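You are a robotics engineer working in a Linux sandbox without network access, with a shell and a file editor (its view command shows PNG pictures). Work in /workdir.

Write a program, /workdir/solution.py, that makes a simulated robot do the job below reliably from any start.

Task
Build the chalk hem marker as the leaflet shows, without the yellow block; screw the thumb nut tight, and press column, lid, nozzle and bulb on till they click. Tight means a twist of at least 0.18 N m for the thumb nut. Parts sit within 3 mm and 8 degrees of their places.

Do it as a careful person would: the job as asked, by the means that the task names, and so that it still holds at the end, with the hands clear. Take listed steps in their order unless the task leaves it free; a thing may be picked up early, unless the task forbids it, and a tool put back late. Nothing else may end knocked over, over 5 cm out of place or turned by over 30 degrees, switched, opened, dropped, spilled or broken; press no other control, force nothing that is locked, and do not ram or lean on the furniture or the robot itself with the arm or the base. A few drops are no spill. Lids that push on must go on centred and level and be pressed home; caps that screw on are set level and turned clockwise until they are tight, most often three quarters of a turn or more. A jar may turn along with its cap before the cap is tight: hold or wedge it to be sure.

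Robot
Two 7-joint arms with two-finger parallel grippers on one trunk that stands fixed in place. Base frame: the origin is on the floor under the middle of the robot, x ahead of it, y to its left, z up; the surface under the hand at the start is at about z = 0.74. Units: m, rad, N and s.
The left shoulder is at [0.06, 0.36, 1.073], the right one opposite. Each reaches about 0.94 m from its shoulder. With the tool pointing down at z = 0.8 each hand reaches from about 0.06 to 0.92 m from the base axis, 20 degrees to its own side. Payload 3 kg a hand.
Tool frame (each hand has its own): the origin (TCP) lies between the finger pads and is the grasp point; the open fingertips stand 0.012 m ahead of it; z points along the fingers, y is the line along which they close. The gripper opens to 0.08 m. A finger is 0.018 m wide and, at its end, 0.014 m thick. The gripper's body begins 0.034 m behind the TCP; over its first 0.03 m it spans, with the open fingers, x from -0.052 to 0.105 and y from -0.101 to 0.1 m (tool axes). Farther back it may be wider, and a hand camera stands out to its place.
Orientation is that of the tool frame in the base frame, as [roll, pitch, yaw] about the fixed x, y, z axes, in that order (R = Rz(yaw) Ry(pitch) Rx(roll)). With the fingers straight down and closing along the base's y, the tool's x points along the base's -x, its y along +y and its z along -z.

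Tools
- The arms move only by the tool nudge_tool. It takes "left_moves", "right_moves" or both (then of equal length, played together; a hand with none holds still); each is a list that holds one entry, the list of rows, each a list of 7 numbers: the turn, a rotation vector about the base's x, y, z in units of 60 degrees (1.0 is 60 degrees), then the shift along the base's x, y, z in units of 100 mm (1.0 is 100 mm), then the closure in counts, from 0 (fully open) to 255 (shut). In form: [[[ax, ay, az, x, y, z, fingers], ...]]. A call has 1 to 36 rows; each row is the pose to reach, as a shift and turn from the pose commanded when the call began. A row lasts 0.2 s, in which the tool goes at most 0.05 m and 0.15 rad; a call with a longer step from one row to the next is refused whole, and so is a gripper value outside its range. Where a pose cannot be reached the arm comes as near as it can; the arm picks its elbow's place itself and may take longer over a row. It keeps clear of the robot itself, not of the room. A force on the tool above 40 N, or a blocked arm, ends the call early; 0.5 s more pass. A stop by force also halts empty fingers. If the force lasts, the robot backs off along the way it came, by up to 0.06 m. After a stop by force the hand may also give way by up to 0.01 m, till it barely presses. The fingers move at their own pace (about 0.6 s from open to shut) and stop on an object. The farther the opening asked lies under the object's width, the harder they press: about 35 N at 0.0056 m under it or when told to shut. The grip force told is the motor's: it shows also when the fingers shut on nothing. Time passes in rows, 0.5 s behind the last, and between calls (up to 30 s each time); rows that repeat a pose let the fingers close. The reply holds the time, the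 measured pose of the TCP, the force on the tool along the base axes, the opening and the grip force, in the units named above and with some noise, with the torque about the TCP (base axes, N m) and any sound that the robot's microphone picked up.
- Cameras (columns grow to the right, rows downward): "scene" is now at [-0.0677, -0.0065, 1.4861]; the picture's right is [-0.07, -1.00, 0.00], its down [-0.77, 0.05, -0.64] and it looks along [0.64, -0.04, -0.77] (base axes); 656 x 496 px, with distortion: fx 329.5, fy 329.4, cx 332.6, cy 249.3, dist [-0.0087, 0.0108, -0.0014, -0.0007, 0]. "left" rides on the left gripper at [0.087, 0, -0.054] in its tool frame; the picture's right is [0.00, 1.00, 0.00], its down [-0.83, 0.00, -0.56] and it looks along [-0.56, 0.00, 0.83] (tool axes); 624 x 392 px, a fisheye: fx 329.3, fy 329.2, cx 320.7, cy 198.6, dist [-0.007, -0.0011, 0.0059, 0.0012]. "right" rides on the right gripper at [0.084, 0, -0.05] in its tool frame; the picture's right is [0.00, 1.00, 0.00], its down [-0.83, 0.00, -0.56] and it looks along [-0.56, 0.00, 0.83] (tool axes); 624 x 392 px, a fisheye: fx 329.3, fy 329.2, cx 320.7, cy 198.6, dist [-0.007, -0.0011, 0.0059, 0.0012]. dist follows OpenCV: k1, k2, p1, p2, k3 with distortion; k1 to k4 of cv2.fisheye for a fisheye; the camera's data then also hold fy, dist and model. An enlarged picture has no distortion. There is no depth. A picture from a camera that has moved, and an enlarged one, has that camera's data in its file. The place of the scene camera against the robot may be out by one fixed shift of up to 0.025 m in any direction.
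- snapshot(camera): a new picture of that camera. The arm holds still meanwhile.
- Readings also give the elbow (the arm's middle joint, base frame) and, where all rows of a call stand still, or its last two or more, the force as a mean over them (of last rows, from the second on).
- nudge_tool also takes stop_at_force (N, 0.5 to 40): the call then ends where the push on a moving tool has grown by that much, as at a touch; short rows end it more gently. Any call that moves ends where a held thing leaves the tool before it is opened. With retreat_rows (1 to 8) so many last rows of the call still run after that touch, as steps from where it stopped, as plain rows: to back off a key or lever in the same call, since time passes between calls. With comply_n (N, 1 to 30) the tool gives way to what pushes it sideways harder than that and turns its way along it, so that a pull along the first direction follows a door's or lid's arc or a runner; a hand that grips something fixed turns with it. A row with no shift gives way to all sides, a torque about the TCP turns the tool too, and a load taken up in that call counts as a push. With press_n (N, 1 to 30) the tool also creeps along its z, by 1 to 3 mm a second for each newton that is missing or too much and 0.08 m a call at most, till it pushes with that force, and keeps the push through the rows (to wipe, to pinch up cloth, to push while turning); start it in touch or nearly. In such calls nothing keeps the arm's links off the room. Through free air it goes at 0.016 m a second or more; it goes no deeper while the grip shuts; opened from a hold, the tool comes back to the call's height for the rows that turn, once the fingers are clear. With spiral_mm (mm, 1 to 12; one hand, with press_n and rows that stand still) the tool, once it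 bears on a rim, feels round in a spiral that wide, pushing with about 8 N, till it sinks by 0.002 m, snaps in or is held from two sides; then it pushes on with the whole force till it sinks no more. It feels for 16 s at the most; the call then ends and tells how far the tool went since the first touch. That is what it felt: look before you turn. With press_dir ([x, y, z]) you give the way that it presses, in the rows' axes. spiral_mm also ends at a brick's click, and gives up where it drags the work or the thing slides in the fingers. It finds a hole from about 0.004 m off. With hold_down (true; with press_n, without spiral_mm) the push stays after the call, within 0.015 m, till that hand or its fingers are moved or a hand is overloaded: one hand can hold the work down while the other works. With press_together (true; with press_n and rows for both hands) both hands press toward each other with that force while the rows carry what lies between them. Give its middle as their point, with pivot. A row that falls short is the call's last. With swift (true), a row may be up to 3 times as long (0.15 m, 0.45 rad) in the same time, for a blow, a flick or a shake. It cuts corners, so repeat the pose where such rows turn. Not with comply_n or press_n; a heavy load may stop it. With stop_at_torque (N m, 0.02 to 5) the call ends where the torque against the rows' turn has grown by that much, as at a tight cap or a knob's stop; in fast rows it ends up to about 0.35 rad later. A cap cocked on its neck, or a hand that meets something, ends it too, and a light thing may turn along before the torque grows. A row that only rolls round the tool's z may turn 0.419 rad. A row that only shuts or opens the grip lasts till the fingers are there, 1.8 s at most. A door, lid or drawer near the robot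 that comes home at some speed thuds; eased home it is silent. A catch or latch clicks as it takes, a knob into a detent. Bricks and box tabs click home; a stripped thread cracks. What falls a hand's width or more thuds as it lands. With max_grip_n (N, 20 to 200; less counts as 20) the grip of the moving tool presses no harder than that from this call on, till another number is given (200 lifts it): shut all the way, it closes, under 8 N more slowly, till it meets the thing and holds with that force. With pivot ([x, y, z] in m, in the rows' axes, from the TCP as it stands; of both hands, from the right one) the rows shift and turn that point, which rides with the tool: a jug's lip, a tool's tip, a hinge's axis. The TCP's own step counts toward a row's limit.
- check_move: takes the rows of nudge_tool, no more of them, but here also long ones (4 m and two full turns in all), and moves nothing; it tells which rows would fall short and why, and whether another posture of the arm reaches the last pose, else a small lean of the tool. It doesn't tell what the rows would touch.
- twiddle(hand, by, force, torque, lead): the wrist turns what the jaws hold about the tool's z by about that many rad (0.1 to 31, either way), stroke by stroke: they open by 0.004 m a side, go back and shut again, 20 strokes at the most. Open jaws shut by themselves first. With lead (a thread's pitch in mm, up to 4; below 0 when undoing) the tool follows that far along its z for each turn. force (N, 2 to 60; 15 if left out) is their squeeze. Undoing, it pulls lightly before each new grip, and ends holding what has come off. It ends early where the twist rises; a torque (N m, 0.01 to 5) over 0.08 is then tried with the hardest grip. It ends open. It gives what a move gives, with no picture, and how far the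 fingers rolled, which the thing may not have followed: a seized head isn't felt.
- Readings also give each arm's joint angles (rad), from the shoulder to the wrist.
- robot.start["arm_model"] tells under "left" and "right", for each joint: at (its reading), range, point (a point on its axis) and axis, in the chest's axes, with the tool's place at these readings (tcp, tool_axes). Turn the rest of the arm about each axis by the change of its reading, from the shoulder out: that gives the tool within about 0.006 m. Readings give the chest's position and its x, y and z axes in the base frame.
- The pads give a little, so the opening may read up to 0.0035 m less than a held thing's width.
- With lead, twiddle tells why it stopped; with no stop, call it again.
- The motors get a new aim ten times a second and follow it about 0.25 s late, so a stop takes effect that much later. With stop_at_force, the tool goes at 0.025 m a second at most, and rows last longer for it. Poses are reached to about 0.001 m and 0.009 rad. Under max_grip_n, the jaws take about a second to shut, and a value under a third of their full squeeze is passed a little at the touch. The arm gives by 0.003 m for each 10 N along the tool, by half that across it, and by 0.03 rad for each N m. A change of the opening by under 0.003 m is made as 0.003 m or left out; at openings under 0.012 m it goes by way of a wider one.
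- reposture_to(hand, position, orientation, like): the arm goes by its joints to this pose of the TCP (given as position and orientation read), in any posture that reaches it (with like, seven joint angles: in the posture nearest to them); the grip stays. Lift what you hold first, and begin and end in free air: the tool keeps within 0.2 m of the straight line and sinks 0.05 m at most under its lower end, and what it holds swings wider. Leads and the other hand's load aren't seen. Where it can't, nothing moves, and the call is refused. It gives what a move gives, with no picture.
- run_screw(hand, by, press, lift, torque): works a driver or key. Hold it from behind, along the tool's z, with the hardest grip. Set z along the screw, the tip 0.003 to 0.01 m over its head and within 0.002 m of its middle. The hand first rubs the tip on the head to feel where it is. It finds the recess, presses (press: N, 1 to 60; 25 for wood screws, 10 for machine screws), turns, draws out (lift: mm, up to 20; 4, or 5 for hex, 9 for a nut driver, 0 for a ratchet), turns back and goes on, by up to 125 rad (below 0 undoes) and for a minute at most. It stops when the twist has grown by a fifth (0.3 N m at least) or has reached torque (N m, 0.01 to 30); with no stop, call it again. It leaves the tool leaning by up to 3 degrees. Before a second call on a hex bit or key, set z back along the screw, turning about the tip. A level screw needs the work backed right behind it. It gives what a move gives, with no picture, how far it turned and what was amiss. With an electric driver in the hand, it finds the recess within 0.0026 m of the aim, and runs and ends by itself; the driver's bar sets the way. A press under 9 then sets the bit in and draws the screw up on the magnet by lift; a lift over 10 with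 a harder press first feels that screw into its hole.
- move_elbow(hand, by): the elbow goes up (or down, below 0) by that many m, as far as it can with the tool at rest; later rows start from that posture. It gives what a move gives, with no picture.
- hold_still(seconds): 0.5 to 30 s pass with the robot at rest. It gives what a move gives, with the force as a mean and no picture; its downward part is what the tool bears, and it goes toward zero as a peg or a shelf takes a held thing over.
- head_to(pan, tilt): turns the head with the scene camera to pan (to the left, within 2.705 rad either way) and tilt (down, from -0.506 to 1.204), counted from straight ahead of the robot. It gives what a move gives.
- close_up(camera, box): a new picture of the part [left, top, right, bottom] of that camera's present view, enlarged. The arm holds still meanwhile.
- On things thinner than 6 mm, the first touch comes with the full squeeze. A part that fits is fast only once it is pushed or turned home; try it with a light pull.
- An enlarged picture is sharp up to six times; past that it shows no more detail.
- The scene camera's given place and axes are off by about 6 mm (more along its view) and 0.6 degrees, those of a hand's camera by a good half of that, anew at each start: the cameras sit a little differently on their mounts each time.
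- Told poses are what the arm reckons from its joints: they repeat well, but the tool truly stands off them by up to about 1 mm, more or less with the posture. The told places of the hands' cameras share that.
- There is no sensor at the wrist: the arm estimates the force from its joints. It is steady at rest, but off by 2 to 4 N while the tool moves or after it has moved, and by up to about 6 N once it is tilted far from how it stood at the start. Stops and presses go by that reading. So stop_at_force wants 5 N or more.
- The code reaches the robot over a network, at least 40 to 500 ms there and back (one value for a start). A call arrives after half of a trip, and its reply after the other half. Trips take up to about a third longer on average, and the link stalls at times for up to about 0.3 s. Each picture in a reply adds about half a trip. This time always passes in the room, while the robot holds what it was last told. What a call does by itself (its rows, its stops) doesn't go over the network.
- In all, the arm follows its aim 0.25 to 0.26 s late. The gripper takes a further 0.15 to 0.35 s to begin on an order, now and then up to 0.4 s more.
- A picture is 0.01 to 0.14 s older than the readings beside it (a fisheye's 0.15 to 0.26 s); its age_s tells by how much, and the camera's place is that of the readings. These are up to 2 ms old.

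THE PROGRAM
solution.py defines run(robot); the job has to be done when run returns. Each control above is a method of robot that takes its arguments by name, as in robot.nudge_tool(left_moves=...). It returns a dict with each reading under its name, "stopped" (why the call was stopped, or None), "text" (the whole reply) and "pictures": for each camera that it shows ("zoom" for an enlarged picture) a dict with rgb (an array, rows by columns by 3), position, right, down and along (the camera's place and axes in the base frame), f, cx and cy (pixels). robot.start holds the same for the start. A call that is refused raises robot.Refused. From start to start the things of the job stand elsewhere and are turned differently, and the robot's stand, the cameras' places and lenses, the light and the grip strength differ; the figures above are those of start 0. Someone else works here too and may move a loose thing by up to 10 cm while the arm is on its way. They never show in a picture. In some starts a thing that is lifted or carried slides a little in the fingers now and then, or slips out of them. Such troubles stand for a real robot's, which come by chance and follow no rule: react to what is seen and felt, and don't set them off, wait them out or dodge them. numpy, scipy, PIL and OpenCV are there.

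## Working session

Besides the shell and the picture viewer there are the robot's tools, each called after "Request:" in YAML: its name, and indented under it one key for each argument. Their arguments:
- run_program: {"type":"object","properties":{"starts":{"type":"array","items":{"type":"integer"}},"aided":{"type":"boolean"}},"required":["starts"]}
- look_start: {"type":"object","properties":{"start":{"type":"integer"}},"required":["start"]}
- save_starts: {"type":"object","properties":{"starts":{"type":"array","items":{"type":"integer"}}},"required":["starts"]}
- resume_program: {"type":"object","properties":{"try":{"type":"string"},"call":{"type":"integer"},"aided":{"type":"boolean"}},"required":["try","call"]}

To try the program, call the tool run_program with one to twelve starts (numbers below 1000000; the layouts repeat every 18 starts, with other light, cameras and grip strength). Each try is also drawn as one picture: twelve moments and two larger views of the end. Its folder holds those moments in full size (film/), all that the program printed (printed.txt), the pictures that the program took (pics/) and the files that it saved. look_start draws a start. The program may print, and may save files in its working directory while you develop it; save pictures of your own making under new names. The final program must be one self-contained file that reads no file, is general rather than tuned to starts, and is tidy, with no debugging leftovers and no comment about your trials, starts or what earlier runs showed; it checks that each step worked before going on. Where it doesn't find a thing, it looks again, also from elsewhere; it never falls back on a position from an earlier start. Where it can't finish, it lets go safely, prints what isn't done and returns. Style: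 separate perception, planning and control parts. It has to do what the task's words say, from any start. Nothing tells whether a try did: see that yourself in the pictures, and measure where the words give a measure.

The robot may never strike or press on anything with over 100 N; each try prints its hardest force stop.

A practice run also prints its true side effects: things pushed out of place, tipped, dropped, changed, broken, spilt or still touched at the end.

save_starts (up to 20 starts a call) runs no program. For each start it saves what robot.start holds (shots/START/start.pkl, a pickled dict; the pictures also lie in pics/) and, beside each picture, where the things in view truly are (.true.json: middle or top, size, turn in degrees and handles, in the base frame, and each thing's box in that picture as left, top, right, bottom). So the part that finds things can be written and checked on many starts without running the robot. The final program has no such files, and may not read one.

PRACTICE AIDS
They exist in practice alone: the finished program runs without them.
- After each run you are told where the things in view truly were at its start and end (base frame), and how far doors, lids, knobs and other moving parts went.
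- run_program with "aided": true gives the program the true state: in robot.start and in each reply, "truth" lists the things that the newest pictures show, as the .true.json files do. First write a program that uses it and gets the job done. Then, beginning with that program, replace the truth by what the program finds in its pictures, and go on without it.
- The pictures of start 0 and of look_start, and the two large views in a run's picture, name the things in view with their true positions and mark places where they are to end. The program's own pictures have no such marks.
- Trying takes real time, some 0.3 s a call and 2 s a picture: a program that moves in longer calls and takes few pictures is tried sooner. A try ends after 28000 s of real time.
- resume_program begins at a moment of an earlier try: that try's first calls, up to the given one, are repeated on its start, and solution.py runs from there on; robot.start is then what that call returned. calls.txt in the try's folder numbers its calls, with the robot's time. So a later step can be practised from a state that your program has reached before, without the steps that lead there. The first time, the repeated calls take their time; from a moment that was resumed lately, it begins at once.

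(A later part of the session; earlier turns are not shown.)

```bash
cd /workdir && cat src/50_arm.py src/27_world.py; grep -n "def locate" -A32 src/35_find.py; grep -n "def at_depth_of" -A14 src/*.py; grep -n "def lying_flat" -A22 src/*.py; grep -n "def apart" -A14 src/*.py; grep -n "def anchored" -A14 src/*.py
```

```text
# =============================================================================
# Planning: reach and clearance
# =============================================================================

class ArmModel:
    """Forward and inverse kinematics of one arm, for many poses at once."""

    REST = np.array([0.15, 0.1, 0.0, 2.0, 0.0, 1.1, 0.0])
    LOW = np.array([-1.9, -1.5, -1.4, 0.62, -1.9, -0.3])       # the postures that plans keep to
    HIGH = np.array([1.9, 1.55, 1.4, 2.98, 1.9, 2.9])

    def __init__(self, told, chest):
        self.zero = np.array(told["at"])
        self.roll_range = np.array(told["range"][6])
        self.points = np.array(told["point"]) + chest
        self.axes = unit(np.array(told["axis"]))
        self.tool = frame(np.array(told["tcp"]) + chest, np.array(told["tool_axes"]).T)
        self.roll_sign = np.sign(self.axes[6] @ self.tool[:3, 2])
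        self.shoulder = self.points[0]
        self.solved = {}
        self.shunned = []       # tool poses at which something went wrong

    def forward(self, joints):
        """Tool poses, and the points and axes of the joints, for rows of joint angles."""
        count = len(joints)
        rotation, shift = np.tile(np.eye(3), (count, 1, 1)), np.zeros((count, 3))
        points, axes = np.zeros((2, count, 7, 3))
        for k, (point, axis) in enumerate(zip(self.points, self.axes)):
            points[:, k], axes[:, k] = rotation @ point + shift, rotation @ axis
            angle = (joints[:, k] - self.zero[k])[:, None, None]
            cross = np.cross(np.eye(3), axis)
            rotation = rotation @ (np.eye(3) + np.sin(angle) * cross + (1 - np.cos(angle)) * cross @ cross)
            shift = points[:, k] - rotation @ point
        poses = np.tile(np.eye(4), (count, 1, 1))
        poses[:, :3, :3], poses[:, :3, 3] = rotation, shift
        return poses @ self.tool, points, axes

    def solve(self, poses, seed=None, rounds=30):
        """Joint angles for tool poses, and how comfortably each is reached (below 0: not at all)."""
        poses = np.asarray(poses).reshape(-1, 4, 4)
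        joints = np.tile(self.REST if seed is None else seed, (len(poses), 1))
        for k in range(rounds):
            reached, points, axes = self.forward(joints)
            error = np.c_[poses[:, :3, 3] - reached[:, :3, 3], 0.3 * np.cross(reached[:, :3, 2], poses[:, :3, 2])]
            jacobian = np.concatenate([np.cross(axes, reached[:, None, :3, 3] - points), 0.3 * axes], 2)[:, :6]
            jacobian[..., 3:] -= reached[:, None, :3, 2] * np.sum(jacobian[..., 3:] * reached[:, None, :3, 2], 2,
                                                                  keepdims=True)
            ease = (self.REST - joints)[:, :6] * [0.1, 0, 0.25, 0, 0.1, 0.05] * (k < rounds - 6)
            rest = error - np.einsum("njk,nj->nk", jacobian, ease)
            gram = jacobian.transpose(0, 2, 1) @ jacobian + 3e-4 * np.eye(6)
            step = ease + (jacobian @ np.linalg.solve(gram, rest[..., None]))[..., 0]
            step *= np.minimum(1, 0.4 / np.maximum(np.abs(step).max(1, keepdims=True), 1e-9))
            joints[:, :6] = np.clip(joints[:, :6] + step, self.LOW - 0.1, self.HIGH + 0.1)
        reached = self.forward(joints)[0]
        local = reached[:, :3, :3].transpose(0, 2, 1) @ poses[:, :3, :3]
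        roll = joints[:, 6] + self.roll_sign * np.arctan2(local[:, 1, 0], local[:, 0, 0])
        middle = self.roll_range.mean()
        joints[:, 6] = (roll - middle + np.pi) % (2 * np.pi) + middle - np.pi
        margins = np.c_[joints[:, :6] - self.LOW, self.HIGH - joints[:, :6],
                        np.ptp(self.roll_range) / 2 - 0.25 - np.abs(joints[:, 6] - middle)]
        missed = (np.linalg.norm(reached[:, :3, 3] - poses[:, :3, 3], axis=1) > 1 * MM) | (local[:, 2, 2] < 0.9999)
        return joints, np.where(missed, -1.0, margins.min(1))

    @staticmethod
    def cells(poses):
        """Keys that are equal for tool poses so close that one posture stands for all."""
        return np.c_[poses[:, :3, 3] / 0.015, poses[:, :3, 2] * 30, poses[:, :3, 0] * 30].round()

    def posture(self, pose):
        """Like solve, for one pose and only roughly."""
        key = tuple(self.cells(pose[None])[0])
        if key not in self.solved:
            self.solved[key] = [result[0] for result in self.solve(pose)]
        return self.solved[key]

    def distrust(self, poses):
        """For each tool pose, how many of the shunned ones it is like."""
        return sum((np.linalg.norm(poses[:, :3, 3] - other[:3, 3], axis=1) < 0.02)
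                   & (np.sum(poses[:, :3, :3] * other[:3, :3], (1, 2)) > 1 + 2 * np.cos(20 * DEG)) for other in self.shunned)

    def limb_balls(self, joints):
        """Centres of the LIMB_BALLS, for rows of joint angles."""
        _, points, axes = self.forward(np.reshape(joints, (-1, 7)))
        wrist, elbow = points[:, None, 5], points[:, None, 3]
        return wrist + LIMB_BALLS[:, :1] * (elbow - wrist) + LIMB_BALLS[:, 1:2] * axes[:, None, 5]


# Balls that hold the forearm: share of the way from the wrist to the elbow, shift along the wrist's axis, radius.
LIMB_BALLS = np.array([(0, aside, 0.06) for aside in (-0.08, -0.04, 0, 0.04, 0.08)]
                      + [(share, aside, 0.05) for share in (0.18, 0.36) for aside in (-0.07, 0, 0.07)]
                      + [(0.55, 0, 0.075), (1, 0, 0.1)])
OPEN = 0.08         # the widest opening of the fingers
FINGERTIP = 0.012   # how far their tips stand ahead of the TCP


CAMERA_TURN = turn(-34 * DEG * Y)
HAND_BODY = np.array([[(-20, -102, -60), (20, 102, -34)],         # palm
                      [(-30, -102, -112), (30, 102, -60)],
                      [(-52, -18, -78), (-20, 18, -39)],          # box beside the palm
                      [(20, -8, -104), (56, 8, -78)],             # camera stalk
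                      [(56, -8, -90), (86, 8, -62)],
                      [(-46, -90, -150), (46, 90, -100)],         # flange and wrist
                      [(-55, -55, -290), (55, 55, -150)]]) * MM
CAMERA_BOX = np.array([[(-13, -15, -28), (13, 15, 0)]]) * MM      # along the camera's axes, from its lens
CAMERA_PLACE = frame((0.085, 0, -0.052), CAMERA_TURN)


def finger_boxes(gap):
    """The fingers as boxes in the tool frame (lowest and highest corners); the first two are the tips."""
    half = gap / 2 / MM
    finger = np.array([[(-9, half, -7), (9, half + 14.5, 12)],
                       [(-10, half + 7, -16), (10, half + 22, -7)],
                       [(-10.5, half + 12, -34), (10.5, half + 26.5, -16)]])
    mirrored = finger.copy()
    mirrored[:, :, 1] = -finger[:, ::-1, 1]
    return np.stack([finger, mirrored], 1).reshape(-1, 2, 3) * MM


def box_distances(boxes, points):
    """For each box, its distance to the nearest of the points (0 if one is inside)."""
    if not len(points):
        return np.full(len(boxes), 1.0)
    boxes, points = boxes.astype(np.float32), points.astype(np.float32)
    outside = np.maximum(np.maximum(boxes[:, None, 0] - points, points - boxes[:, None, 1]), 0)
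    return np.sqrt(np.einsum("bpk,bpk->bp", outside, outside).min(1))


def box_corners(boxes):
    picks = np.array(list(itertools.product((0, 1), repeat=3)))
    return boxes[:, picks, np.arange(3)]


class Obstacles:
    """The surfaces that a hand must keep clear of."""

    def __init__(self, world, without=(), extra=()):
        self.world = world
        bodies = world.bodies(without) + list(extra)
        clouds = [carry(pose, shape.points) for shape, pose in bodies] + [carry(world.board, BOARD_RIM)]
        self.points = np.concatenate(clouds)
        self.tree = cKDTree(self.points)

    def _distances(self, boxes, pose, points):
        corners = carry(pose, box_corners(boxes))
        above = self.world.in_the_open(corners).min(1)
        local = carry(inverse(pose), points)
        near = np.all((local > boxes[:, 0].min(0) - 0.04) & (local < boxes[:, 1].max(0) + 0.04), 1)
        return np.minimum(np.minimum(above, 0.04), box_distances(boxes, local[near]))

    def room(self, tool, gap, cargo=None):
        """Clearances, up to 4 cm: of the fingers, of the rest of the hand, and of a (shape, hold) cargo."""
        points = self.points[np.linalg.norm(self.points - carry(tool, (0, 0, -0.06)), axis=1) < 0.3]
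        fingers = self._distances(finger_boxes(gap), tool, points).min()
        body = min(self._distances(HAND_BODY, tool, points).min(),
                   self._distances(CAMERA_BOX, tool @ CAMERA_PLACE, points).min())
        if cargo is None:
            return fingers, body, 0.04
        shape, hold = cargo
        box = np.array([[shape.corners.min(0), shape.corners.max(0)]])
        return fingers, body, self._distances(box, tool @ hold, points).min()

    def limb_room(self, model, joints):
        """The least clearance of the forearm in rows of joint angles."""
        balls = model.limb_balls(joints)
        nearest = self.tree.query(balls, distance_upper_bound=0.2)[0]
        return (np.minimum(nearest, self.world.in_the_open(balls)) - LIMB_BALLS[:, 2]).min()


# The work board: origin in the middle of its top, x across it (away from the robot), y along it.
BOARD_HALF = np.array([0.16, 0.40])
BOARD_THICKNESS = 0.009
BOARD_TOP = 0.749
BOARD = Shape(prism(oblong(*BOARD_HALF / MM), -0.2, 0, "grey"), spacing=50 * MM)
BOARD_RIM = np.c_[resampled(oblong(*BOARD_HALF), 200), np.zeros(800)]
SHAPES["rests"] = Shape(prism(oblong(32, 14), 0, 12, "wood", at=(90, -270)),
                        lathe([(3.5, 0), (3.5, 9)], "wood", at=(92, -160)))

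# The leaflet leans back on its stand: origin on the table under its lower edge, x away from the robot.
LEAFLET_SHEET = frame(rotation=turn(30 * DEG * Y))
LEAFLET_COLUMNS = np.linspace(-201.5, 201.5, 6) * MM      # the lines between its panels, on the sheet
LEAFLET_ROWS = np.linspace(12, 274, 4) * MM
SHAPES["leaflet"] = Shape(loft([(oblong(96, 210) + (96, 0), 0), (oblong(3, 210) + (156, 0), 265)], "any"),
                          spacing=7 * MM)


TABLE_END, TABLE_BACK = 0.715, 0.53     # how far from the board's middle walls and furniture may begin
DECKS = {"base": ((0, 0, BASE_TOP), (80, 55)), "carriage": ((-58, -8, 5), (47, 34))}


class World:
    """What is known of the table: the board's pose, and the poses of the things that were found."""

    def __init__(self, board):
        self.board = board
        self.poses = {"rests": board}
        self.built = ["base"]       # the parts that are together
        self.doubtful = set()       # the loose parts that need a closer look before they are taken

    def bodies(self, without=()):
        return [(SHAPES[name], pose) for name, pose in self.poses.items() if name not in without]

    def screens(self, without=()):
        """All that can hide something from a camera."""
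        return self.bodies(without) + [(BOARD, shifted(self.board, -MM * Z))]

    def middle(self, name):
        return carry(self.poses[name], SHAPES[name].middle)

    def off_board(self, points):
        """How far points lie outside the board's outline (below 0: inside)."""
        return (np.abs(carry(inverse(self.board), points)[..., :2]) - BOARD_HALF).max(-1)

    def floor(self, points):
        """Height of the board, or of the table beside it, under points."""
        return self.board[2, 3] - BOARD_THICKNESS * (self.off_board(points) > 0)

    def in_the_open(self, points):
        """Distance of points from the ground under them, and from the room round the table."""
        local = carry(inverse(self.board), points)
        return np.minimum(points[..., 2] - self.floor(points),
                          np.minimum(TABLE_END - np.abs(local[..., 1]), TABLE_BACK - local[..., 0]))

    def decks(self):
        """The plates of the marker on which a part may come to lie: the middle of each top, and its half sizes."""
        return [(self.poses[name] @ frame(np.array(middle) * MM), np.array(half) * MM)
                for name, (middle, half) in DECKS.items() if name in self.built and name in self.poses]

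    def over_ground(self, points):
        """Distance of points from the table, the board and the decks (below 0: inside)."""
        distance = points[..., 2] - (self.board[2, 3] - BOARD_THICKNESS)
        for top, half in [(self.board, BOARD_HALF)] + self.decks():
            local = carry(inverse(top), points)
            beside, above = (np.abs(local[..., :2]) - half).max(-1), np.maximum(local[..., 2], -12 * MM - local[..., 2])
            outside = np.hypot(np.maximum(beside, 0), np.maximum(above, 0))
            distance = np.minimum(distance, outside + np.minimum(np.maximum(beside, above), 0))
        return distance

    def rested(self, shape, pose):
        """The pose raised or lowered till the shape just touches the board or the table."""
        points = carry(pose, shape.probes)
        return shifted(pose, (self.floor(points) - points[:, 2]).max() * Z)

    def without(self, names):
        """A copy that knows nothing of these things."""
        world = World(self.board)
        world.poses = {name: pose for name, pose in self.poses.items() if name not in names}
        world.built = [name for name in self.built if name not in names]
        return world

    def move(self, motion):
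        self.board = motion @ self.board
        self.poses = {name: motion @ pose for name, pose in self.poses.items()}

    def correct(self, name, pose):
        """Takes a built part's new place and heading; the others follow it along the board."""
        old = self.poses[name]
        spin = turn(turn_vector(pose[:3, :3] @ old[:3, :3].T)[2] * Z)
        motion = turned(frame((pose - old)[:3, 3] * (1, 1, 0)), spin, pose[:3, 3])
        self.poses.update({other: motion @ self.poses[other] for other in self.built})


367:def locate(name, view, world):
368-    """The Sighting of a part in a view of its last known place, or None."""
369-    finder = Finder(view, world.without([name]), world.middle(name))
370-    best = finder.again(name, world.poses[name])
371-    for other in finder.search([name]).values():
372-        if other.worth > best.worth * (1 if name in world.doubtful else 1.15):
373-            best = other
374-    return best if best.score > SIGHTED else None
375-
376-
377-def fit_freely(name, pose, view, world):
378-    """The Sighting of a part near a pose, with no thought of how it rests."""
379-    others = world.screens([name])
380-    fits = [fit_pose(SHAPES[name], pose, [view], [5 * MM] * 3 + [10 * DEG] * 3, others, reach) for reach in (2 * MM, 6 * MM)]
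381-    score, pose = max(((rate(name, fit.pose, view, others), fit.pose) for fit in fits), key=lambda entry: entry[0])
382-    return Sighting(name, pose, score, score)
383-
384-
385-@functools.lru_cache(None)
386-def lookalikes(name):
387-    """Quarter turns of a part, in its own frame, after which it fills much the same room though it lies otherwise."""
388-    shape, found = SHAPES[name], [np.eye(4)]
389-    tree = cKDTree(shape.points)
390-    for rotation in Rotation.create_group("O").as_matrix():
391-        motion = turned(np.eye(4), rotation, shape.points.mean(0))
392-        if np.mean(tree.query(carry(motion, shape.points))[0] < 5 * MM) > 0.75 \
393-                and all(apart(name, motion, other) > 3 * MM for other in found):
394-            found.append(motion)
395-    return found
396-
397-
398-def fit_in_both(name, guesses, views, world):
399-    """The Sightings of a part in two views, from the guess or its lookalike that suits both best."""
src/35_find.py:415:def at_depth_of(pose, known, point, view):
src/35_find.py-416-    """A fitted pose, moved along the line of sight till one of its points is as far off as in a known pose.
src/35_find.py-417-
src/35_find.py-418-    A picture tells depth only by size, and that far less well than the place across it.
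src/35_find.py-419-    """
src/35_find.py-420-    ray = unit(carry(pose, point) - view.camera[:3, 3])
src/35_find.py-421-    return shifted(pose, ray * (ray @ (carry(known, point) - carry(pose, point))))
src/35_find.py-422-
src/35_find.py-423-
src/35_find.py-424-def anchored(pose, known, point, view, sideways=0.16):
src/35_find.py-425-    """Like at_depth_of, where the height is known; the known place counts by the weight sideways."""
src/35_find.py-426-    ray, miss = unit(carry(pose, point) - view.camera[:3, 3]), carry(known, point) - carry(pose, point)
src/35_find.py-427-    weighted = ray * (sideways, sideways, 1)
src/35_find.py-428-    step = ray * (weighted @ miss) / (weighted @ ray + 0.1)
src/35_find.py-429-    return shifted(pose, np.r_[step[:2], miss[2]])
src/35_find.py:440:def lying_flat(name, pose, world):
src/35_find.py-441-    """The pose in which a part lies flat on the board or on the table, if it is close to this one; else None."""
src/35_find.py-442-    shape = SHAPES[name]
src/35_find.py-443-    rest = world.rested(shape, settled(name, pose))
src/35_find.py-444-    close = angle_between(rest[:3, 2], pose[:3, 2]) < 4 * DEG and abs((rest - pose)[2, 3]) < 3.5 * MM
src/35_find.py-445-    return rest if close and poise(name, [rest], world)[0] > 0.95 else None
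src/35_find.py-446-
src/35_find.py-447-
src/35_find.py-448-def fit_held(shape, hold, view, others, wobble):
src/35_find.py-449-    """Fits a part between the fingers, where it may have slid or swung. Gives a Fit in the tool's frame.
src/35_find.py-450-
src/35_find.py-451-    wobble is how far it may lean against the pads.
src/35_find.py-452-    """
src/35_find.py-453-    tool = view.tool
src/35_find.py-454-    slack = [2 * MM, 0.7 * MM, 1.5 * MM, wobble, 5 * DEG, wobble]
src/35_find.py-455-    down = -tool[2, :3] * (1, 0, 1)
src/35_find.py-456-    slips = [(down * drop + aside * X, swung) for drop in (0, 5, 10, 16, 22) for aside in (0, -5, 5)
src/35_find.py-457-             for swung in (0, -14, 14) if drop <= 5 or not aside]
src/35_find.py-458-    starts = sorted(((tool @ frame(slide * MM, turn(swung * DEG * Y)) @ hold, 0.005 * (np.linalg.norm(slide) + abs(swung)))
src/35_find.py-459-                     for slide, swung in slips), key=lambda start: start[1])
src/35_find.py-460-    best = fit_from_starts(shape, starts, view, slack, others, enough=0.72, axes=tool[:3, :3],
src/35_find.py-461-                           pivot=carry(inverse(hold), PAD_MIDDLE * Z))
src/35_find.py-462-    steady = at_depth_of(best.pose, tool @ hold, np.zeros(3), view)
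src/28_steps.py:111:def apart(name, first, second):
src/28_steps.py-112-    """How far any point of a part is from itself at another pose."""
src/28_steps.py-113-    corners = SHAPES[name].corners
src/28_steps.py-114-    return np.linalg.norm(carry(alike(name, first, second), corners) - carry(second, corners), axis=1).max()
src/28_steps.py-115-
src/28_steps.py-116-
src/28_steps.py-117-def midway(name, first, second):
src/28_steps.py-118-    second, middle = alike(name, second, first), SHAPES[name].middle
src/28_steps.py-119-    rotation = turn(turn_vector(second[:3, :3] @ first[:3, :3].T) / 2) @ first[:3, :3]
src/28_steps.py-120-    return frame((carry(first, middle) + carry(second, middle)) / 2 - rotation @ middle, rotation)
src/28_steps.py-121-
src/28_steps.py-122-
src/35_find.py:424:def anchored(pose, known, point, view, sideways=0.16):
src/35_find.py-425-    """Like at_depth_of, where the height is known; the known place counts by the weight sideways."""
src/35_find.py-426-    ray, miss = unit(carry(pose, point) - view.camera[:3, 3]), carry(known, point) - carry(pose, point)
src/35_find.py-427-    weighted = ray * (sideways, sideways, 1)
src/35_find.py-428-    step = ray * (weighted @ miss) / (weighted @ ray + 0.1)
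src/35_find.py-429-    return shifted(pose, np.r_[step[:2], miss[2]])
src/35_find.py-430-
src/35_find.py-431-
src/35_find.py-432-def settled(name, pose):
src/35_find.py-433-    """The pose tipped into the nearest attitude in which the part can rest on a level top."""
src/35_find.py-434-    ups = np.array([rotation[2] for rotation in attitudes(name)]) @ spins(SYMMETRY[name])[:, :3, :3]
src/35_find.py-435-    ups = np.concatenate([ups, ups * (1, 1, -1)] if name in TWO_WAY_UP else [ups]).reshape(-1, 3)
src/35_find.py-436-    up = ups[(ups @ pose[2, :3]).argmax()]
src/35_find.py-437-    return turned(pose, swing(pose[:3, :3] @ up, Z), carry(pose, SHAPES[name].middle))
src/35_find.py-438-
```

```bash
cd /workdir && sed -n 1,365p src/35_find.py
```

```text
# =============================================================================
# Perception: finding things
# =============================================================================

def mosaic(views):
    """One View of all that the first one shows, with the detail of the others (same camera pose)."""
    whole = copy.copy(views[0])
    scale = np.mean([view.f for view in views[1:]]) / whole.f
    whole.f, whole.centre, whole.size = whole.f * scale, whole.centre * scale, (whole.size * scale).astype(int)
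    total, weights = 0, 0
    for k, view in enumerate(views):
        zoom = whole.f / view.f
        warp = np.c_[np.eye(2) * zoom, whole.centre - view.centre * zoom]
        inner = np.zeros(view.image.shape[:2], np.uint8)
        inner[2:-2, 2:-2] = 1
        weight = np.minimum(cv2.distanceTransform(inner, cv2.DIST_L1, 3), 20)
        weight = cv2.warpAffine(weight, warp, tuple(whole.size))[..., None] if k else 0.02
        total = total + weight * cv2.warpAffine(view.image, warp, tuple(whole.size), borderMode=cv2.BORDER_REPLICATE)
        weights = weights + weight
    whole.image = total / weights
    return whole


def without_lines(view, width):
    """The view without light lines thinner than so many pixels, such as the board's grid."""
    plain = copy.copy(view)
    plain.image = cv2.morphologyEx(view.image, cv2.MORPH_OPEN, np.ones((width, width)))
    return plain


def peaks_of(image, side, count, least=0.0):
    """Rows and columns of the highest pixels that are the highest in a square round them."""
    peaks = np.argwhere((image == cv2.dilate(image, np.ones((side, side)))) & (image > least))
    return peaks[np.argsort(-image[tuple(peaks.T)])][:count]


def find_board(view):
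    """The work board, by the sharp step from dark to light on all its four sides. Gives its Fit."""
    cell, yaws = 0.005, np.arange(-24, 25, 2) * DEG
    xs, ys = np.arange(0.1, 1.25, cell), np.arange(-0.85, 0.85, cell)
    grid = np.stack(np.broadcast_arrays(xs[:, None], ys, BOARD_TOP), -1)
    slope = np.array(np.gradient(np.log(view.sample(view.project(grid)).mean(2) + 1)))
    steepness = np.hypot(*slope)
    steps = slope * steepness / (steepness ** 2 + 0.03 ** 2)
    offsets = np.stack(np.meshgrid(*[np.arange(-95, 96) * cell] * 2, indexing="ij"), -1)
    responses = np.ones((len(yaws), len(xs), len(ys)))
    for response, axes in zip(responses, turn(-yaws[:, None] * Z)[:, :2, :2]):
        for k, sign in itertools.product((0, 1), (1, -1)):
            beyond = (sign * offsets @ axes[k] - BOARD_HALF[k]) / (0.007 + 0.04 * BOARD_HALF[k])
            side = np.exp(-beyond ** 2) * (np.abs(offsets @ axes[1 - k]) < BOARD_HALF[1 - k])
            outward = np.tensordot(sign * axes[k], steps, 1)
            response *= cv2.filter2D(outward, -1, side / side.sum(), borderType=cv2.BORDER_CONSTANT).clip(0)
    poses = [frame(grid[row, column], turn(yaws[responses[:, row, column].argmax()] * Z))
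             for row, column in peaks_of(responses.max(0), 9, 8)]
    return max((fit_board(view, pose) for pose in poses), key=lambda fit: fit.support)


def fit_board(view, pose):
    """Fits the board near a pose, whose distance from the camera may be well off."""
    view.grey = board_grey(view, World(pose))
    view = without_lines(view, 7)
    slack = [0.02] * 3 + [0.6 * DEG, 0.6 * DEG, 3 * DEG]
    ray = unit(view.camera[:3, 3] - pose[:3, 3])
    fits = [fit_pose(BOARD, shifted(pose, rise * ray), [view], slack, reach=0.015, prior=pose)
            for rise in (-0.025, 0, 0.025)]
    return max(fits, key=lambda fit: fit.support)


def board_grey(view, world):
    """The board's colour in a view, as a white balance for its camera."""
    spots = carry(world.board, [(x, y, 0) for x in np.linspace(-0.15, 0.15, 31) for y in np.linspace(-0.39, 0.39, 79)])
    pixels = view.project(spots)
    seen = view.inside(pixels) & ~hidden(view.camera[:3, 3], spots, world.bodies() + view.hand_bodies)
    return np.median(view.sample(pixels[seen][None])[0], 0) if seen.sum() > 30 else view.grey


def find_leaflet(view, world):
    """The leaflet's pose, by its print and then by the lines between its panels."""
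    light = view.image.mean(2)
    ink = np.minimum(cv2.morphologyEx(light, cv2.MORPH_BLACKHAT, np.ones((9, 9))) / light.clip(20), 0.15) / 0.15

    def best_pose(around, xs, ys, yaws, blur, inked, blank):
        soft, found = cv2.GaussianBlur(ink, (0, 0), blur), []
        shifts = np.array([(x, y, 0) for x in xs for y in ys])
        for rotation in turn(yaws[:, None] * DEG * Z):
            probes = carry(around, shifts[:, None] + carry(LEAFLET_SHEET, inked + blank) @ rotation.T)
            pixels = view.project(probes).astype(np.float32)
            seen = cv2.remap(soft, pixels[..., 0], pixels[..., 1], cv2.INTER_LINEAR)
            scores = seen[:, :len(inked)].mean(1) - seen[:, len(inked):].mean(1)
            found.append((scores.max(), around @ frame(shifts[scores.argmax()], rotation)))
        return max(found, key=lambda entry: entry[0])[1]

    def lines(off):
        return [(0, y + off, z) for y in LEAFLET_COLUMNS for z in np.linspace(0.02, 0.27, 14)] \
            + [(0, y, z + off) for z in LEAFLET_ROWS for y in np.linspace(-0.195, 0.195, 22)]

    inside = [(0, y, z) for y in np.linspace(-0.2, 0.2, 16) for z in np.linspace(0.015, 0.29, 10)]
    around = [(0, y, z) for y in (-0.225, 0.225) for z in np.linspace(0.05, 0.29, 10)] \
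        + [(0, y, 0.32) for y in np.linspace(-0.2, 0.2, 10)]
    pose = best_pose(shifted(world.board, -BOARD_THICKNESS * Z), np.arange(0.15, 0.42, 0.01),
                     np.arange(-0.3, 0.3, 0.01), np.arange(-28, 29, 4), 6, inside, around)
    steps = np.arange(-30, 31, 2) * MM
    return best_pose(pose, steps, steps, np.arange(-8, 8.1, 0.7), 1.2, lines(0), lines(5 * MM) + lines(-5 * MM))


@functools.lru_cache(None)
def attitudes(name):
    """The rotations in which a part can rest on a level top, in steps of yaw; upright ones first."""
    shape, symmetry = SHAPES[name], SYMMETRY[name]
    hull = ConvexHull(shape.corners)
    planes = hull.equations
    depth = -(planes[:, :3] @ shape.points.mean(0) + planes[:, 3])
    feet = shape.points.mean(0) + depth[:, None] * planes[:, :3]
    stable = np.flatnonzero((feet @ planes[:, :3].T + planes[:, 3]).max(1) < 1e-7)
    downs = [-Z]
    for down in planes[stable[np.argsort(depth[stable])], :3]:
        alike = spins(symmetry)[:, :3, :3] @ down
        if name in TWO_WAY_UP:
            alike = np.r_[alike, alike * (1, 1, -1)]
        if (alike @ np.array(downs).T).max() < np.cos(14 * DEG):
            downs.append(down)
    count = 4 * int(np.clip(shape.radius / (4 * MM), 5, 9))
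    rotations = []
    for down in downs:
        lay = turn(np.pi * X) if down[2] > 0.999 else swing(down, -Z)
        yaws = np.arange(count) * 2 * np.pi / count
        if abs(down[2]) > 0.999:
            yaws = yaws[:max(count // symmetry, 1)]
        rotations += [turn(yaw * Z) @ lay for yaw in yaws]
    return rotations


@dataclass
class Sighting:
    name: str
    pose: np.ndarray
    score: float
    worth: float    # the score with a bonus for explaining more of the picture

    @property
    def middle(self):
        return carry(self.pose, SHAPES[self.name].middle)


def rate(name, pose, view, others=()):
    """How well a picture bears out a part at a pose, from 0 to 1: by its edges, and by its colours."""
    shape = SHAPES[name]
    size = view.pixel_size(carry(pose, shape.middle))
    matches = Matches(shape, pose, view, others, max(3.0, 0.6 * MM / size))
    eye = view.camera[:3, 3]
    pick = np.flatnonzero((np.sum(shape.point_normals * unit(carry(inverse(pose), eye) - shape.points), 1) > 0.2)
                          & (shape.point_colours > 0))
    pick = pick[::len(pick) // 150 + 1]
    points = carry(pose, shape.points[pick] + 0.3 * MM * shape.point_normals[pick])
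    pixels = view.project(points)
    seen = view.inside(pixels) & ~hidden(eye, points, [(shape, pose), *others, *view.hand_bodies])
    if matches.count < 15 or seen.sum() < 0.15 * len(pick):
        return 0.0
    inside = view.sample(pixels[seen][None]) / view.grey
    fill = colour_likeness(inside)[0, np.arange(seen.sum()), shape.point_colours[pick[seen]]].mean()
    line = matches.line
    beside = line.pixels + line.normals * max(2.5, 1.5 * MM / size)
    beside_points = eye + view.rays(beside) * (size * view.f + 0.25)
    free = line.rim & ~hidden(eye, beside_points, [(shape, pose), *others, *view.hand_bodies])
    spill = 0.0
    if free.any() and MAIN_COLOUR[name] != "cream":
        outside = view.sample(beside[free][None]) / view.grey
        no_shadow = ramp(outside.max(2) / np.median(inside.max(2)).clip(0.05), 1.6, 1.2) if MAIN_COLOUR[name] == "black" else 1
        spill = np.mean(colour_likeness(outside)[..., COLOURS.index(MAIN_COLOUR[name])] * no_shadow)
    return float(matches.support(pose, max(1.0, 0.2 * MM / size)).mean() * np.sqrt(fill) * (1 - spill))


EDGE_WAYS = 8       # the directions that the coarse search tells apart


def edge_ways(line):
    """The direction across each point of an outline, as an index to the edge maps."""
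    return np.round(np.arctan2(line.normals[:, 1], line.normals[:, 0]) * EDGE_WAYS / np.pi).astype(int) % EDGE_WAYS


def edge_maps(image):
    """For each direction, how much each pixel lies on an edge across it; and each pixel's steepest slope."""
    dx, dy = (cv2.Sobel(image, -1, k, 1 - k, scale=0.125) for k in (1, 0))
    angles = np.linspace(0, np.pi, EDGE_WAYS, endpoint=False, dtype=np.float32)
    slopes = [np.linalg.norm(dx * np.cos(angle) + dy * np.sin(angle), axis=2) for angle in angles]
    strongest = np.max(slopes, 0)
    weight = strongest / (strongest + 0.04) * (strongest > 0.012)
    return [cv2.GaussianBlur((slope / (strongest + 1e-6)) ** 4 * weight, (0, 0), 0.9) for slope in slopes], strongest


class Finder:
    """Looks for loose parts in one view: colour suggests places, templates poses, and fits decide."""

    CELL = 1.2 * MM     # the size of a pixel in the coarse search
    SLIDE = 14          # how many of them a template slides each way

    def __init__(self, view, world, focus):
        self.view, self.world = view, world
        self.known = world.screens()
        self.zoom = min(view.pixel_size(focus) / self.CELL, 1.0)
        image = cv2.resize(view.image, None, fx=self.zoom, fy=self.zoom, interpolation=cv2.INTER_AREA)
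        self.open, self.rim = self._open_ground(image.shape[:2])
        edges, strongest = edge_maps(cv2.morphologyEx(image, cv2.MORPH_OPEN, np.ones((3, 3))) / view.grey)
        self.maps = np.concatenate([edges, colour_likeness(image / view.grey).transpose(2, 0, 1)])
        self.busy = cv2.dilate(((strongest > 0.04) & self.open).astype(np.uint8), np.ones((7, 7)))

    def _open_ground(self, size):
        """The pixels that show the table or a deck and nothing else that is known, and those of the board's rim."""
        mask = np.zeros(size, np.uint8)
        rows, columns = np.indices(mask.shape)
        ground = carry(inverse(self.world.board),
                       self.view.at_height(np.dstack([columns, rows]) / self.zoom, self.world.board[2, 3]))
        mask[(ground[..., 0] > -0.195) & (ground[..., 0] < 0.5) & (np.abs(ground[..., 1]) < 0.56)] = 1
        decks = [name for name in DECKS if "carriage" in self.world.poses]
        for shape, pose in self.world.bodies(decks) + self.view.hand_bodies:
            corners = carry(pose, shape.triangles)
            ahead = (carry(inverse(self.view.camera), corners)[..., 2] > 0.01).all(1)
            for triangle in (self.view.project(corners[ahead]) * self.zoom).round().astype(np.int32):
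                cv2.fillConvexPoly(mask, triangle, 0)
        rim = np.abs((np.abs(ground[..., :2]) - BOARD_HALF).max(-1) - 0.002) < 0.006
        return cv2.erode(mask, np.ones((5, 5))) > 0, cv2.dilate(rim.astype(np.uint8), np.ones((3, 3))) > 0

    def seeds(self, name, count):
        """Pixels about which the part's colour gathers."""
        shape, colour = SHAPES[name], COLOURS.index(MAIN_COLOUR[name])
        like = self.maps[EDGE_WAYS + colour] * self.open
        if MAIN_COLOUR[name] == "cream":
            like = like * self.busy * ~self.rim
        like = cv2.morphologyEx(like, cv2.MORPH_OPEN, np.ones((3, 3)))
        spread = np.clip(0.4 * shape.radius / self.CELL, 4, 14)
        mass = cv2.GaussianBlur(like, (0, 0), spread)
        return peaks_of(mass, 2 * int(2.2 * spread) + 1, count, 0.1)[:, ::-1] / self.zoom

    def guesses(self, name, pixel):
        """Resting poses that put the part's colour at a pixel; at the board's edge also tipped over it."""
        shape, world = SHAPES[name], self.world
        tinted = shape.points[shape.point_colours == COLOURS.index(MAIN_COLOUR[name])].mean(0)
        for rotation in attitudes(name):
            height = (rotation @ tinted)[2] - (shape.corners @ rotation[2]).min()
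            spot = self.view.at_height(pixel, world.board[2, 3] + height)
            tips = [np.eye(3)]
            if abs(world.off_board(spot)) < 0.7 * shape.radius + 5 * MM:
                local = carry(inverse(world.board), spot)[:2]
                axis = (np.abs(local) - BOARD_HALF).argmax()
                hinge = np.cross(Z, world.board[:3, axis] * np.sign(local[axis]))
                most = np.arcsin(min(BOARD_THICKNESS / shape.radius, 0.5))
                tips += [turn(angle * hinge) for angle in np.arange(most, 6 * DEG, -14 * DEG)]
            for tip in tips:
                yield frame(spot - tip @ rotation @ tinted, tip @ rotation)
            for top, half in world.decks():
                spot = self.view.at_height(pixel, top[2, 3] + height)
                if np.all(np.abs(carry(inverse(top), spot)[:2]) < half):
                    yield frame(spot - rotation @ tinted, rotation)

    def grounded(self, name, pose):
        """The pose moved along the line of sight to where the part rests best, and how well it does."""
        ray = carry(pose, SHAPES[name].middle) - self.view.camera[:3, 3]
        lowest = carry(pose, SHAPES[name].corners)[:, 2].min() - self.world.board[2, 3]
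        levels = np.r_[0, np.linspace(-BOARD_THICKNESS, 0, 4)[:-1],
                       [top[2, 3] - self.world.board[2, 3] for top, _ in self.world.decks()]]
        poses = [shifted(pose, (level - lowest) * ray / min(ray[2], -0.02)) for level in levels]
        poises = poise(name, poses, self.world)
        best = (poises - 0.5 * np.abs(levels - lowest)).argmax()
        return poses[best], poises[best]

    def on_ray(self, pose, point, pixel):
        """The pose slid level till one of its points shows at a pixel."""
        now = carry(pose, point)
        return shifted(pose, self.view.at_height(pixel, now[2]) - now)

    def cells(self, pixels):
        return np.moveaxis(((pixels + 0.5) * self.zoom - 0.5).round().astype(int), -1, 0)

    def look_up(self, channels, rows, columns):
        return self.maps[channels, np.clip(rows, 0, self.maps.shape[1] - 1), np.clip(columns, 0, self.maps.shape[2] - 1)]

    def shoved(self, shape, pose):
        """The pose, slid and turned on the board, at which the outline of a large thing lies best on edges."""
        steps = np.arange(-30, 31) * self.CELL
        shifts, found = np.array([(x, y, 0) for x in steps for y in steps]), []
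        for yaw in np.arange(-24, 25, 2) * DEG:
            start = turned(pose, turn(yaw * Z), carry(pose, shape.middle))
            line = outline(shape, start, self.view, count=70)
            if len(line.points):
                columns, rows = self.cells(self.view.project(carry(start, line.points)[:, None] + shifts))
                scores = self.look_up(edge_ways(line)[:, None], rows, columns).mean(0)
                found.append((scores.max(), shifted(start, shifts[scores.argmax()])))
        return max(found, key=lambda entry: entry[0], default=(0, pose))[1]

    def slid(self, name, pose, slide):
        """The best score of the part's template near a pose, and the pose where it has it."""
        shape, view = SHAPES[name], self.view
        line = outline(shape, pose, view, count=45)
        front = (shape.point_normals @ unit(carry(inverse(pose), view.camera[:3, 3])) > 0.2) & (shape.point_colours > 0)
        pick = np.flatnonzero(front)[::front.sum() // 30 + 1]
        if len(line.pixels) < 12:
            return 0.0, pose
        channels = np.r_[edge_ways(line), EDGE_WAYS + shape.point_colours[pick]]
        columns, rows = self.cells(np.r_[line.pixels, view.project(carry(pose, shape.points[pick]))])
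        shifts = np.arange(-slide, slide + 1)
        values = self.look_up(channels[:, None, None], (rows[:, None] + shifts)[..., None],
                              (columns[:, None] + shifts)[:, None])
        weights = np.where(line.rim, 1.0, 0.5)
        scores = np.tensordot(weights / weights.sum(), values[:len(weights)], 1) * (0.2 + values[len(weights):].mean(0))
        row, column = np.unravel_index(scores.argmax(), scores.shape)
        pixel = view.project(carry(pose, shape.middle)) + shifts[[column, row]] / self.zoom
        return scores[row, column], self.on_ray(pose, shape.middle, pixel)

    def sighting(self, name, pixel):
        """The best Sighting of a part near a pixel."""
        shape, ranked = SHAPES[name], []
        slide = self.SLIDE + int(0.2 * shape.radius / self.CELL)
        for pose in self.guesses(name, pixel):
            score, pose = self.slid(name, pose, slide)
            ranked.append((score * usual(name, pose), pose))
        ranked = sorted(ranked, key=lambda entry: -entry[0])[:30]
        ranked = [(score, *self.grounded(name, pose)) for score, pose in ranked]
        ranked.sort(key=lambda entry: -entry[0] * entry[2])
        tried, found = [], []
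        for score, pose, _ in ranked:
            if len(tried) == 6 or (tried and score < 0.6 * ranked[0][0]):
                break
            if sum(angle_between(pose[:3, 2], other[:3, 2]) < 35 * DEG for other in tried) < (3 if found else 1):
                tried.append(pose)
                found.append(self.fitted(name, pose))
        return max(found, key=lambda sighting: sighting.worth)

    def fitted(self, name, pose):
        pose = fit_resting(name, pose, [self.view], self.world)
        score = rate(name, pose, self.view, self.known) * usual(name, pose) * poise(name, [pose], self.world)[0]
        return Sighting(name, pose, score, score * outline(SHAPES[name], pose, self.view, self.known).length ** 0.2)

    def again(self, name, pose):
        """The Sighting of a part that is thought to be near a pose."""
        return self.fitted(name, self.slid(name, pose, 8)[1])

    def search(self, names):
        """The best Sightings of the parts, no two in one place."""
        found = []
        for name in names:
            rivals = sum(MAIN_COLOUR[name] == MAIN_COLOUR[other] for other in SYMMETRY if other not in self.world.poses)
            found += [self.sighting(name, pixel) for pixel in self.seeds(name, rivals + 2)]
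        chosen = {}
        for sighting in sorted(found, key=lambda s: -s.score):
            if sighting.name not in chosen and sighting.score > SIGHTED and not any(
                    overlap(sighting, other) for other in chosen.values()):
                chosen[sighting.name] = sighting
        return chosen


SIGHTED, SURE = 0.35, 0.65      # scores from which a part counts as seen, and as seen well


def find_parts(view, world, names, focus):
    """Adds those of the parts that a view shows to the world: the large ones first, as they hide others."""
    sightings = {}
    large = [[name] for name in ("base", "column", "carriage") if name in names]
    for group in large + [[name for name in names if [name] not in large]]:
        for name, sighting in (Finder(view, world, focus).search(group) if group else {}).items():
            world.poses[name], sightings[name] = sighting.pose, sighting
            inside = world.off_board(sighting.middle) < -SHAPES[name].radius
            plain = inside and sighting.score > SURE and sighting.pose[2, 2] > 0.99 and lying_flat(name, sighting.pose, world) is not None
            (world.doubtful.discard if plain else world.doubtful.add)(name)
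    return sightings
```

```bash
cd /workdir && cat src/70_control.py; cat dev/ed.py
```

```text
# =============================================================================
# Control
# =============================================================================

CALL_ROWS, CALL_TURN = 36, 2.6      # the most that one call takes
SETTLE = 4                          # rows of rest before a picture
TOUCH = 8                           # the force (N) that counts as meeting something
LIGHT, FIRM, HARD = 20, 40, 200     # limits (N) to the grip
SLIP = "left the tool"              # how a stop is told when the fingers have lost their hold


class Trouble(Exception):
    """A step did not go as planned; the message says how."""


def camera_pose(picture):
    axes = np.array([picture["right"], picture["down"], picture["along"]], float).T
    return frame(picture["position"], Rotation.from_matrix(axes).as_matrix())


class Link:
    """The robot, with its latest readings."""

    def __init__(self, robot):
        self.robot, self.readings = robot, robot.start
        self.clicked = False    # whether a click was heard since this was last cleared

    def call(self, name, **arguments):
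        try:
            reply = getattr(self.robot, name)(**arguments)
        except self.robot.Refused as refusal:
            raise Trouble(f"{name} was refused: {refusal}") from refusal
        if "left_position" in reply:
            self.readings = reply
        self.clicked |= any(word in str(reply.get("heard")) for word in ("snap", "click"))
        return reply


class Camera:
    """Takes enlarged pictures; told is its nominal mount, and mount the calibrated one."""

    def __init__(self, link, name, told):
        self.link, self.name = link, name
        self.lens = link.robot.start["pictures"][name]
        self.told = self.mount = told
        self.grey = np.full(3, 128.0)

    def pixels(self, local):
        """Where points in the camera's frame fall in its whole picture, near enough to aim by."""
        off_axis = np.linalg.norm(local[:, :2], axis=1, keepdims=True)
        angle = np.arctan2(off_axis, local[:, 2:])
        radius = angle if self.lens.get("model") == "fisheye" else np.tan(np.minimum(angle, 1.4))
        return self.lens["f"] * radius * local[:, :2] / np.maximum(off_axis, 1e-9) + (self.lens["cx"], self.lens["cy"])

    def picture(self, carrier, points, border=8):
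        """A View that shows the points; carrier is the pose of what the camera rides on."""
        size = np.array(self.lens["rgb"].shape[1::-1])
        pixels = np.clip(self.pixels(carry(inverse(carrier @ self.mount), points)), 0, size)
        half = np.maximum(np.ptp(pixels, axis=0) / 2 + border, size.max() / 13)
        middle = np.clip((pixels.min(0) + pixels.max(0)) / 2, 20, size - 20)
        box = np.r_[np.maximum(middle - half, 0), np.minimum(middle + half, size)]
        picture = self.link.call("close_up", camera=self.name, box=[int(round(v)) for v in box])["pictures"]["zoom"]
        return View(picture, camera_pose(picture) @ inverse(self.told), self.mount, self.grey)


class Arm:
    """One arm with its hand and the hand's camera."""

    def __init__(self, link, hand):
        self.link, self.hand = link, hand
        start = link.robot.start
        self.model = ArmModel(start["arm_model"][hand], np.array(start["chest position"]))
        self.camera = Camera(link, hand, inverse(self.tool) @ camera_pose(start["pictures"][hand]))
        self.aim = self.tool        # the pose last commanded
        self.opening = self.gap     # the opening last commanded
        self.cargo = None           # the shape of what it holds, and that part's pose in the tool's frame
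        self.cargo_width = 0.0      # how wide that part is between the pads, unless they squash it
        self.lost_at = None         # where a part last slipped out
        self.parking = frame((0.64, np.sign(self.model.shoulder[1]) * 0.46, 1.03), DOWN)

    def reading(self, name):
        return self.link.readings[f"{self.hand}_{name}"]

    @property
    def tool(self):
        return frame(self.reading("position"), Rotation.from_euler("xyz", self.reading("orientation")).as_matrix())

    @property
    def gap(self):
        return self.reading("finger_gap")

    @property
    def gripping(self):
        return self.gap > 3 * MM and self.reading("finger_force") > 2

    @property
    def joints(self):
        return np.array(self.reading("joint angles"))

    @property
    def parked(self):
        return np.linalg.norm((self.tool - self.parking)[:3, 3]) < 0.03

    def rows(self, poses):
        closure = int(round(255 * (1 - np.clip(self.opening / OPEN, 0, 1))))
        return [[*(turn_vector(pose[:3, :3] @ self.aim[:3, :3].T) / (60 * DEG)).round(5).tolist(),
                 *((pose[:3, 3] - self.aim[:3, 3]) / 0.1).round(5).tolist(), closure] for pose in poses]

    def follow(self, poses, settle=0, **options):
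        """Runs through the poses, then rests for settle rows; gives the last reply."""
        poses = list(poses) + [poses[-1]] * settle
        while poses:
            turns = [np.linalg.norm(turn_vector(pose[:3, :3] @ self.aim[:3, :3].T)) for pose in poses[:CALL_ROWS]]
            count = next((k for k, angle in enumerate(turns) if angle > CALL_TURN), len(turns))
            batch, poses = poses[:count], poses[count:]
            reply = self.link.call("nudge_tool", **{f"{self.hand}_moves": [self.rows(batch)]}, **options)
            cut_short = reply["stopped"] or not self.near(batch[-1])
            self.aim = self.tool if cut_short else batch[-1]
            if self.cargo and (not self.gripping or SLIP in (reply["stopped"] or "")):
                self.cargo, self.lost_at = None, self.tool[:3, 3]
                raise Trouble(f"the part slipped out of the {self.hand} hand")
            if cut_short:
                break
        return reply

    def glide(self, goal, step=0.015, settle=0):
        """Goes straight to a pose through free air."""
        if self.follow(straight(self.aim, goal, step), settle)["stopped"]:
            raise Trouble(f"the {self.hand} hand was stopped on its way")

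    def near(self, pose, shift=0.012, angle=0.07):
        tool = self.tool
        return (np.linalg.norm(tool[:3, 3] - pose[:3, 3]) < shift
                and np.linalg.norm(turn_vector(tool[:3, :3] @ pose[:3, :3].T)) < angle)

    def creep(self, goal, force, step=4 * MM, settle=1):
        """Goes slowly toward a pose; tells whether it met something on the way."""
        return bool(self.follow(straight(self.aim, goal, step), settle, stop_at_force=force)["stopped"])

    def feel(self):
        """Bears down on a rim and feels round for the way in."""
        self.follow([self.aim] * 3, press_n=10, press_dir=[0, 0, -1], spiral_mm=4)
        self.aim = self.tool

    def trim(self, pose):
        """Goes to a pose close by, and takes out what the arm falls short of it."""
        self.glide(pose, 0.01, SETTLE)
        error = (pose - self.tool)[:3, 3]
        if np.linalg.norm(error) > 0.8 * MM:
            self.follow([shifted(self.aim, error)], SETTLE)
            self.aim = pose

    def raise_elbow(self):
        """Brings the elbow, which wanders as the arm moves, back up to where the plans have it."""
        planned, real = self.model.forward(np.array([self.model.solve(self.aim)[0][0], self.joints]))[1][:, 3]
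        if np.linalg.norm(planned - real) > 0.05 and planned[2] > real[2] + 5 * MM:
            self.link.call("move_elbow", hand=self.hand, by=round(planned[2] - real[2] + 0.01, 3))

    def roll(self, angle):
        """Turns the tool about its own z, as long as the fingers keep what hold they have."""
        angles = np.linspace(0, angle, int(abs(angle) / 0.4) + 2)[1:]
        stop = self.follow([self.aim @ frame(rotation=turn(a * Z)) for a in angles])["stopped"]
        if stop and SLIP not in stop:
            raise Trouble(f"the {self.hand} hand was stopped in its turn")

    def wind_back(self, stroke):
        """Turns the tool to where it has room for a clockwise stroke."""
        model = self.model
        self.roll(model.roll_sign * (model.roll_range.mean() - self.joints[6]) - stroke / 2)
        self.raise_elbow()

    def set_fingers(self, opening, squeeze=HARD):
        self.opening = opening
        self.follow([self.aim], settle=1, max_grip_n=squeeze)

    def picture(self, points, border=8, of_cargo=False):
        view = self.camera.picture(self.tool, points, border)
        view.hand_bodies = hand_bodies(view.tool, self.gap)
        if self.cargo and not of_cargo:
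            view.hand_bodies.append((self.cargo[0], view.tool @ self.cargo[1]))
        return view


class Rig:
    """Both arms, moved one at a time and clear of all that is known of the table."""

    def __init__(self, robot):
        self.link = Link(robot)
        self.arms = {hand: Arm(self.link, hand) for hand in HANDS}
        self.models = {hand: arm.model for hand, arm in self.arms.items()}
        self.scene = Camera(self.link, "scene", camera_pose(robot.start["pictures"]["scene"]))
        self.world = World(frame((0.6, 0, BOARD_TOP)))

    def turn_head(self, pan, tilt):
        self.link.call("head_to", pan=pan, tilt=tilt)
        picture = self.link.call("snapshot", camera="scene")["pictures"]["scene"]
        self.scene = Camera(self.link, "scene", camera_pose(picture))

    def arm_for(self, point):
        """The arm that is out already if the point is near the middle, else the one on its side."""
        busy = [arm for arm in self.arms.values() if not arm.parked and abs(point[1]) < 0.1]
        return busy[0] if busy else self.arms["left" if point[1] > 0 else "right"]

    def go(self, arm, goal):
        """Takes a hand to a pose and lets it come to rest there; the other hand is parked first."""
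        self.park(but=arm)
        self.travel(arm, goal, SETTLE)

    def lower_to(self, arm, goal):
        """Like go; the last stretch is made slowly and from above, as a held part may have slid down."""
        self.park(but=arm)
        self.travel(arm, shifted(goal, 0.018 * Z), 2, 3 * MM)
        arm.creep(goal, TOUCH, settle=SETTLE)

    def park(self, but=None):
        for arm in self.arms.values():
            if arm is not but and not arm.parked:
                self.travel(arm, arm.parking, 1, 0.03)

    def travel(self, arm, goal, settle, tolerance=1.5 * MM):
        for _ in range(3):
            arm.raise_elbow()
            rows = plan_route(arm.model, arm.joints, arm.aim, goal, Obstacles(self.world), arm.gap, arm.cargo)
            if rows is None and not (arm.parked or goal is arm.parking):
                self.travel(arm, arm.parking, 1, 0.03)
                continue
            if rows is None:
                break
            if arm.follow(rows, settle)["stopped"]:
                raise Trouble(f"the {arm.hand} hand was stopped on its way")
            if arm.near(goal, tolerance, max(7 * tolerance, 0.02)):
                arm.raise_elbow()
                return
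            arm.aim, tolerance = arm.tool, tolerance + 1 * MM
        arm.model.shunned.append(goal)
        raise Trouble(f"the {arm.hand} hand finds no way to where it is needed")


def sub(path, old, new, count=1):
    path='/workdir/src/'+path if '/' not in path else path
    s=open(path).read()
    assert old in s, (path, old[:60])
    open(path,'w').write(s.replace(old,new,count))
def cut(path, a, b, new):
    path='/workdir/src/'+path if '/' not in path else path
    s=open(path).read()
    i=s.index(a); j=s.index(b,i) if b else len(s)
    open(path,'w').write(s[:i]+new+s[j:])
```

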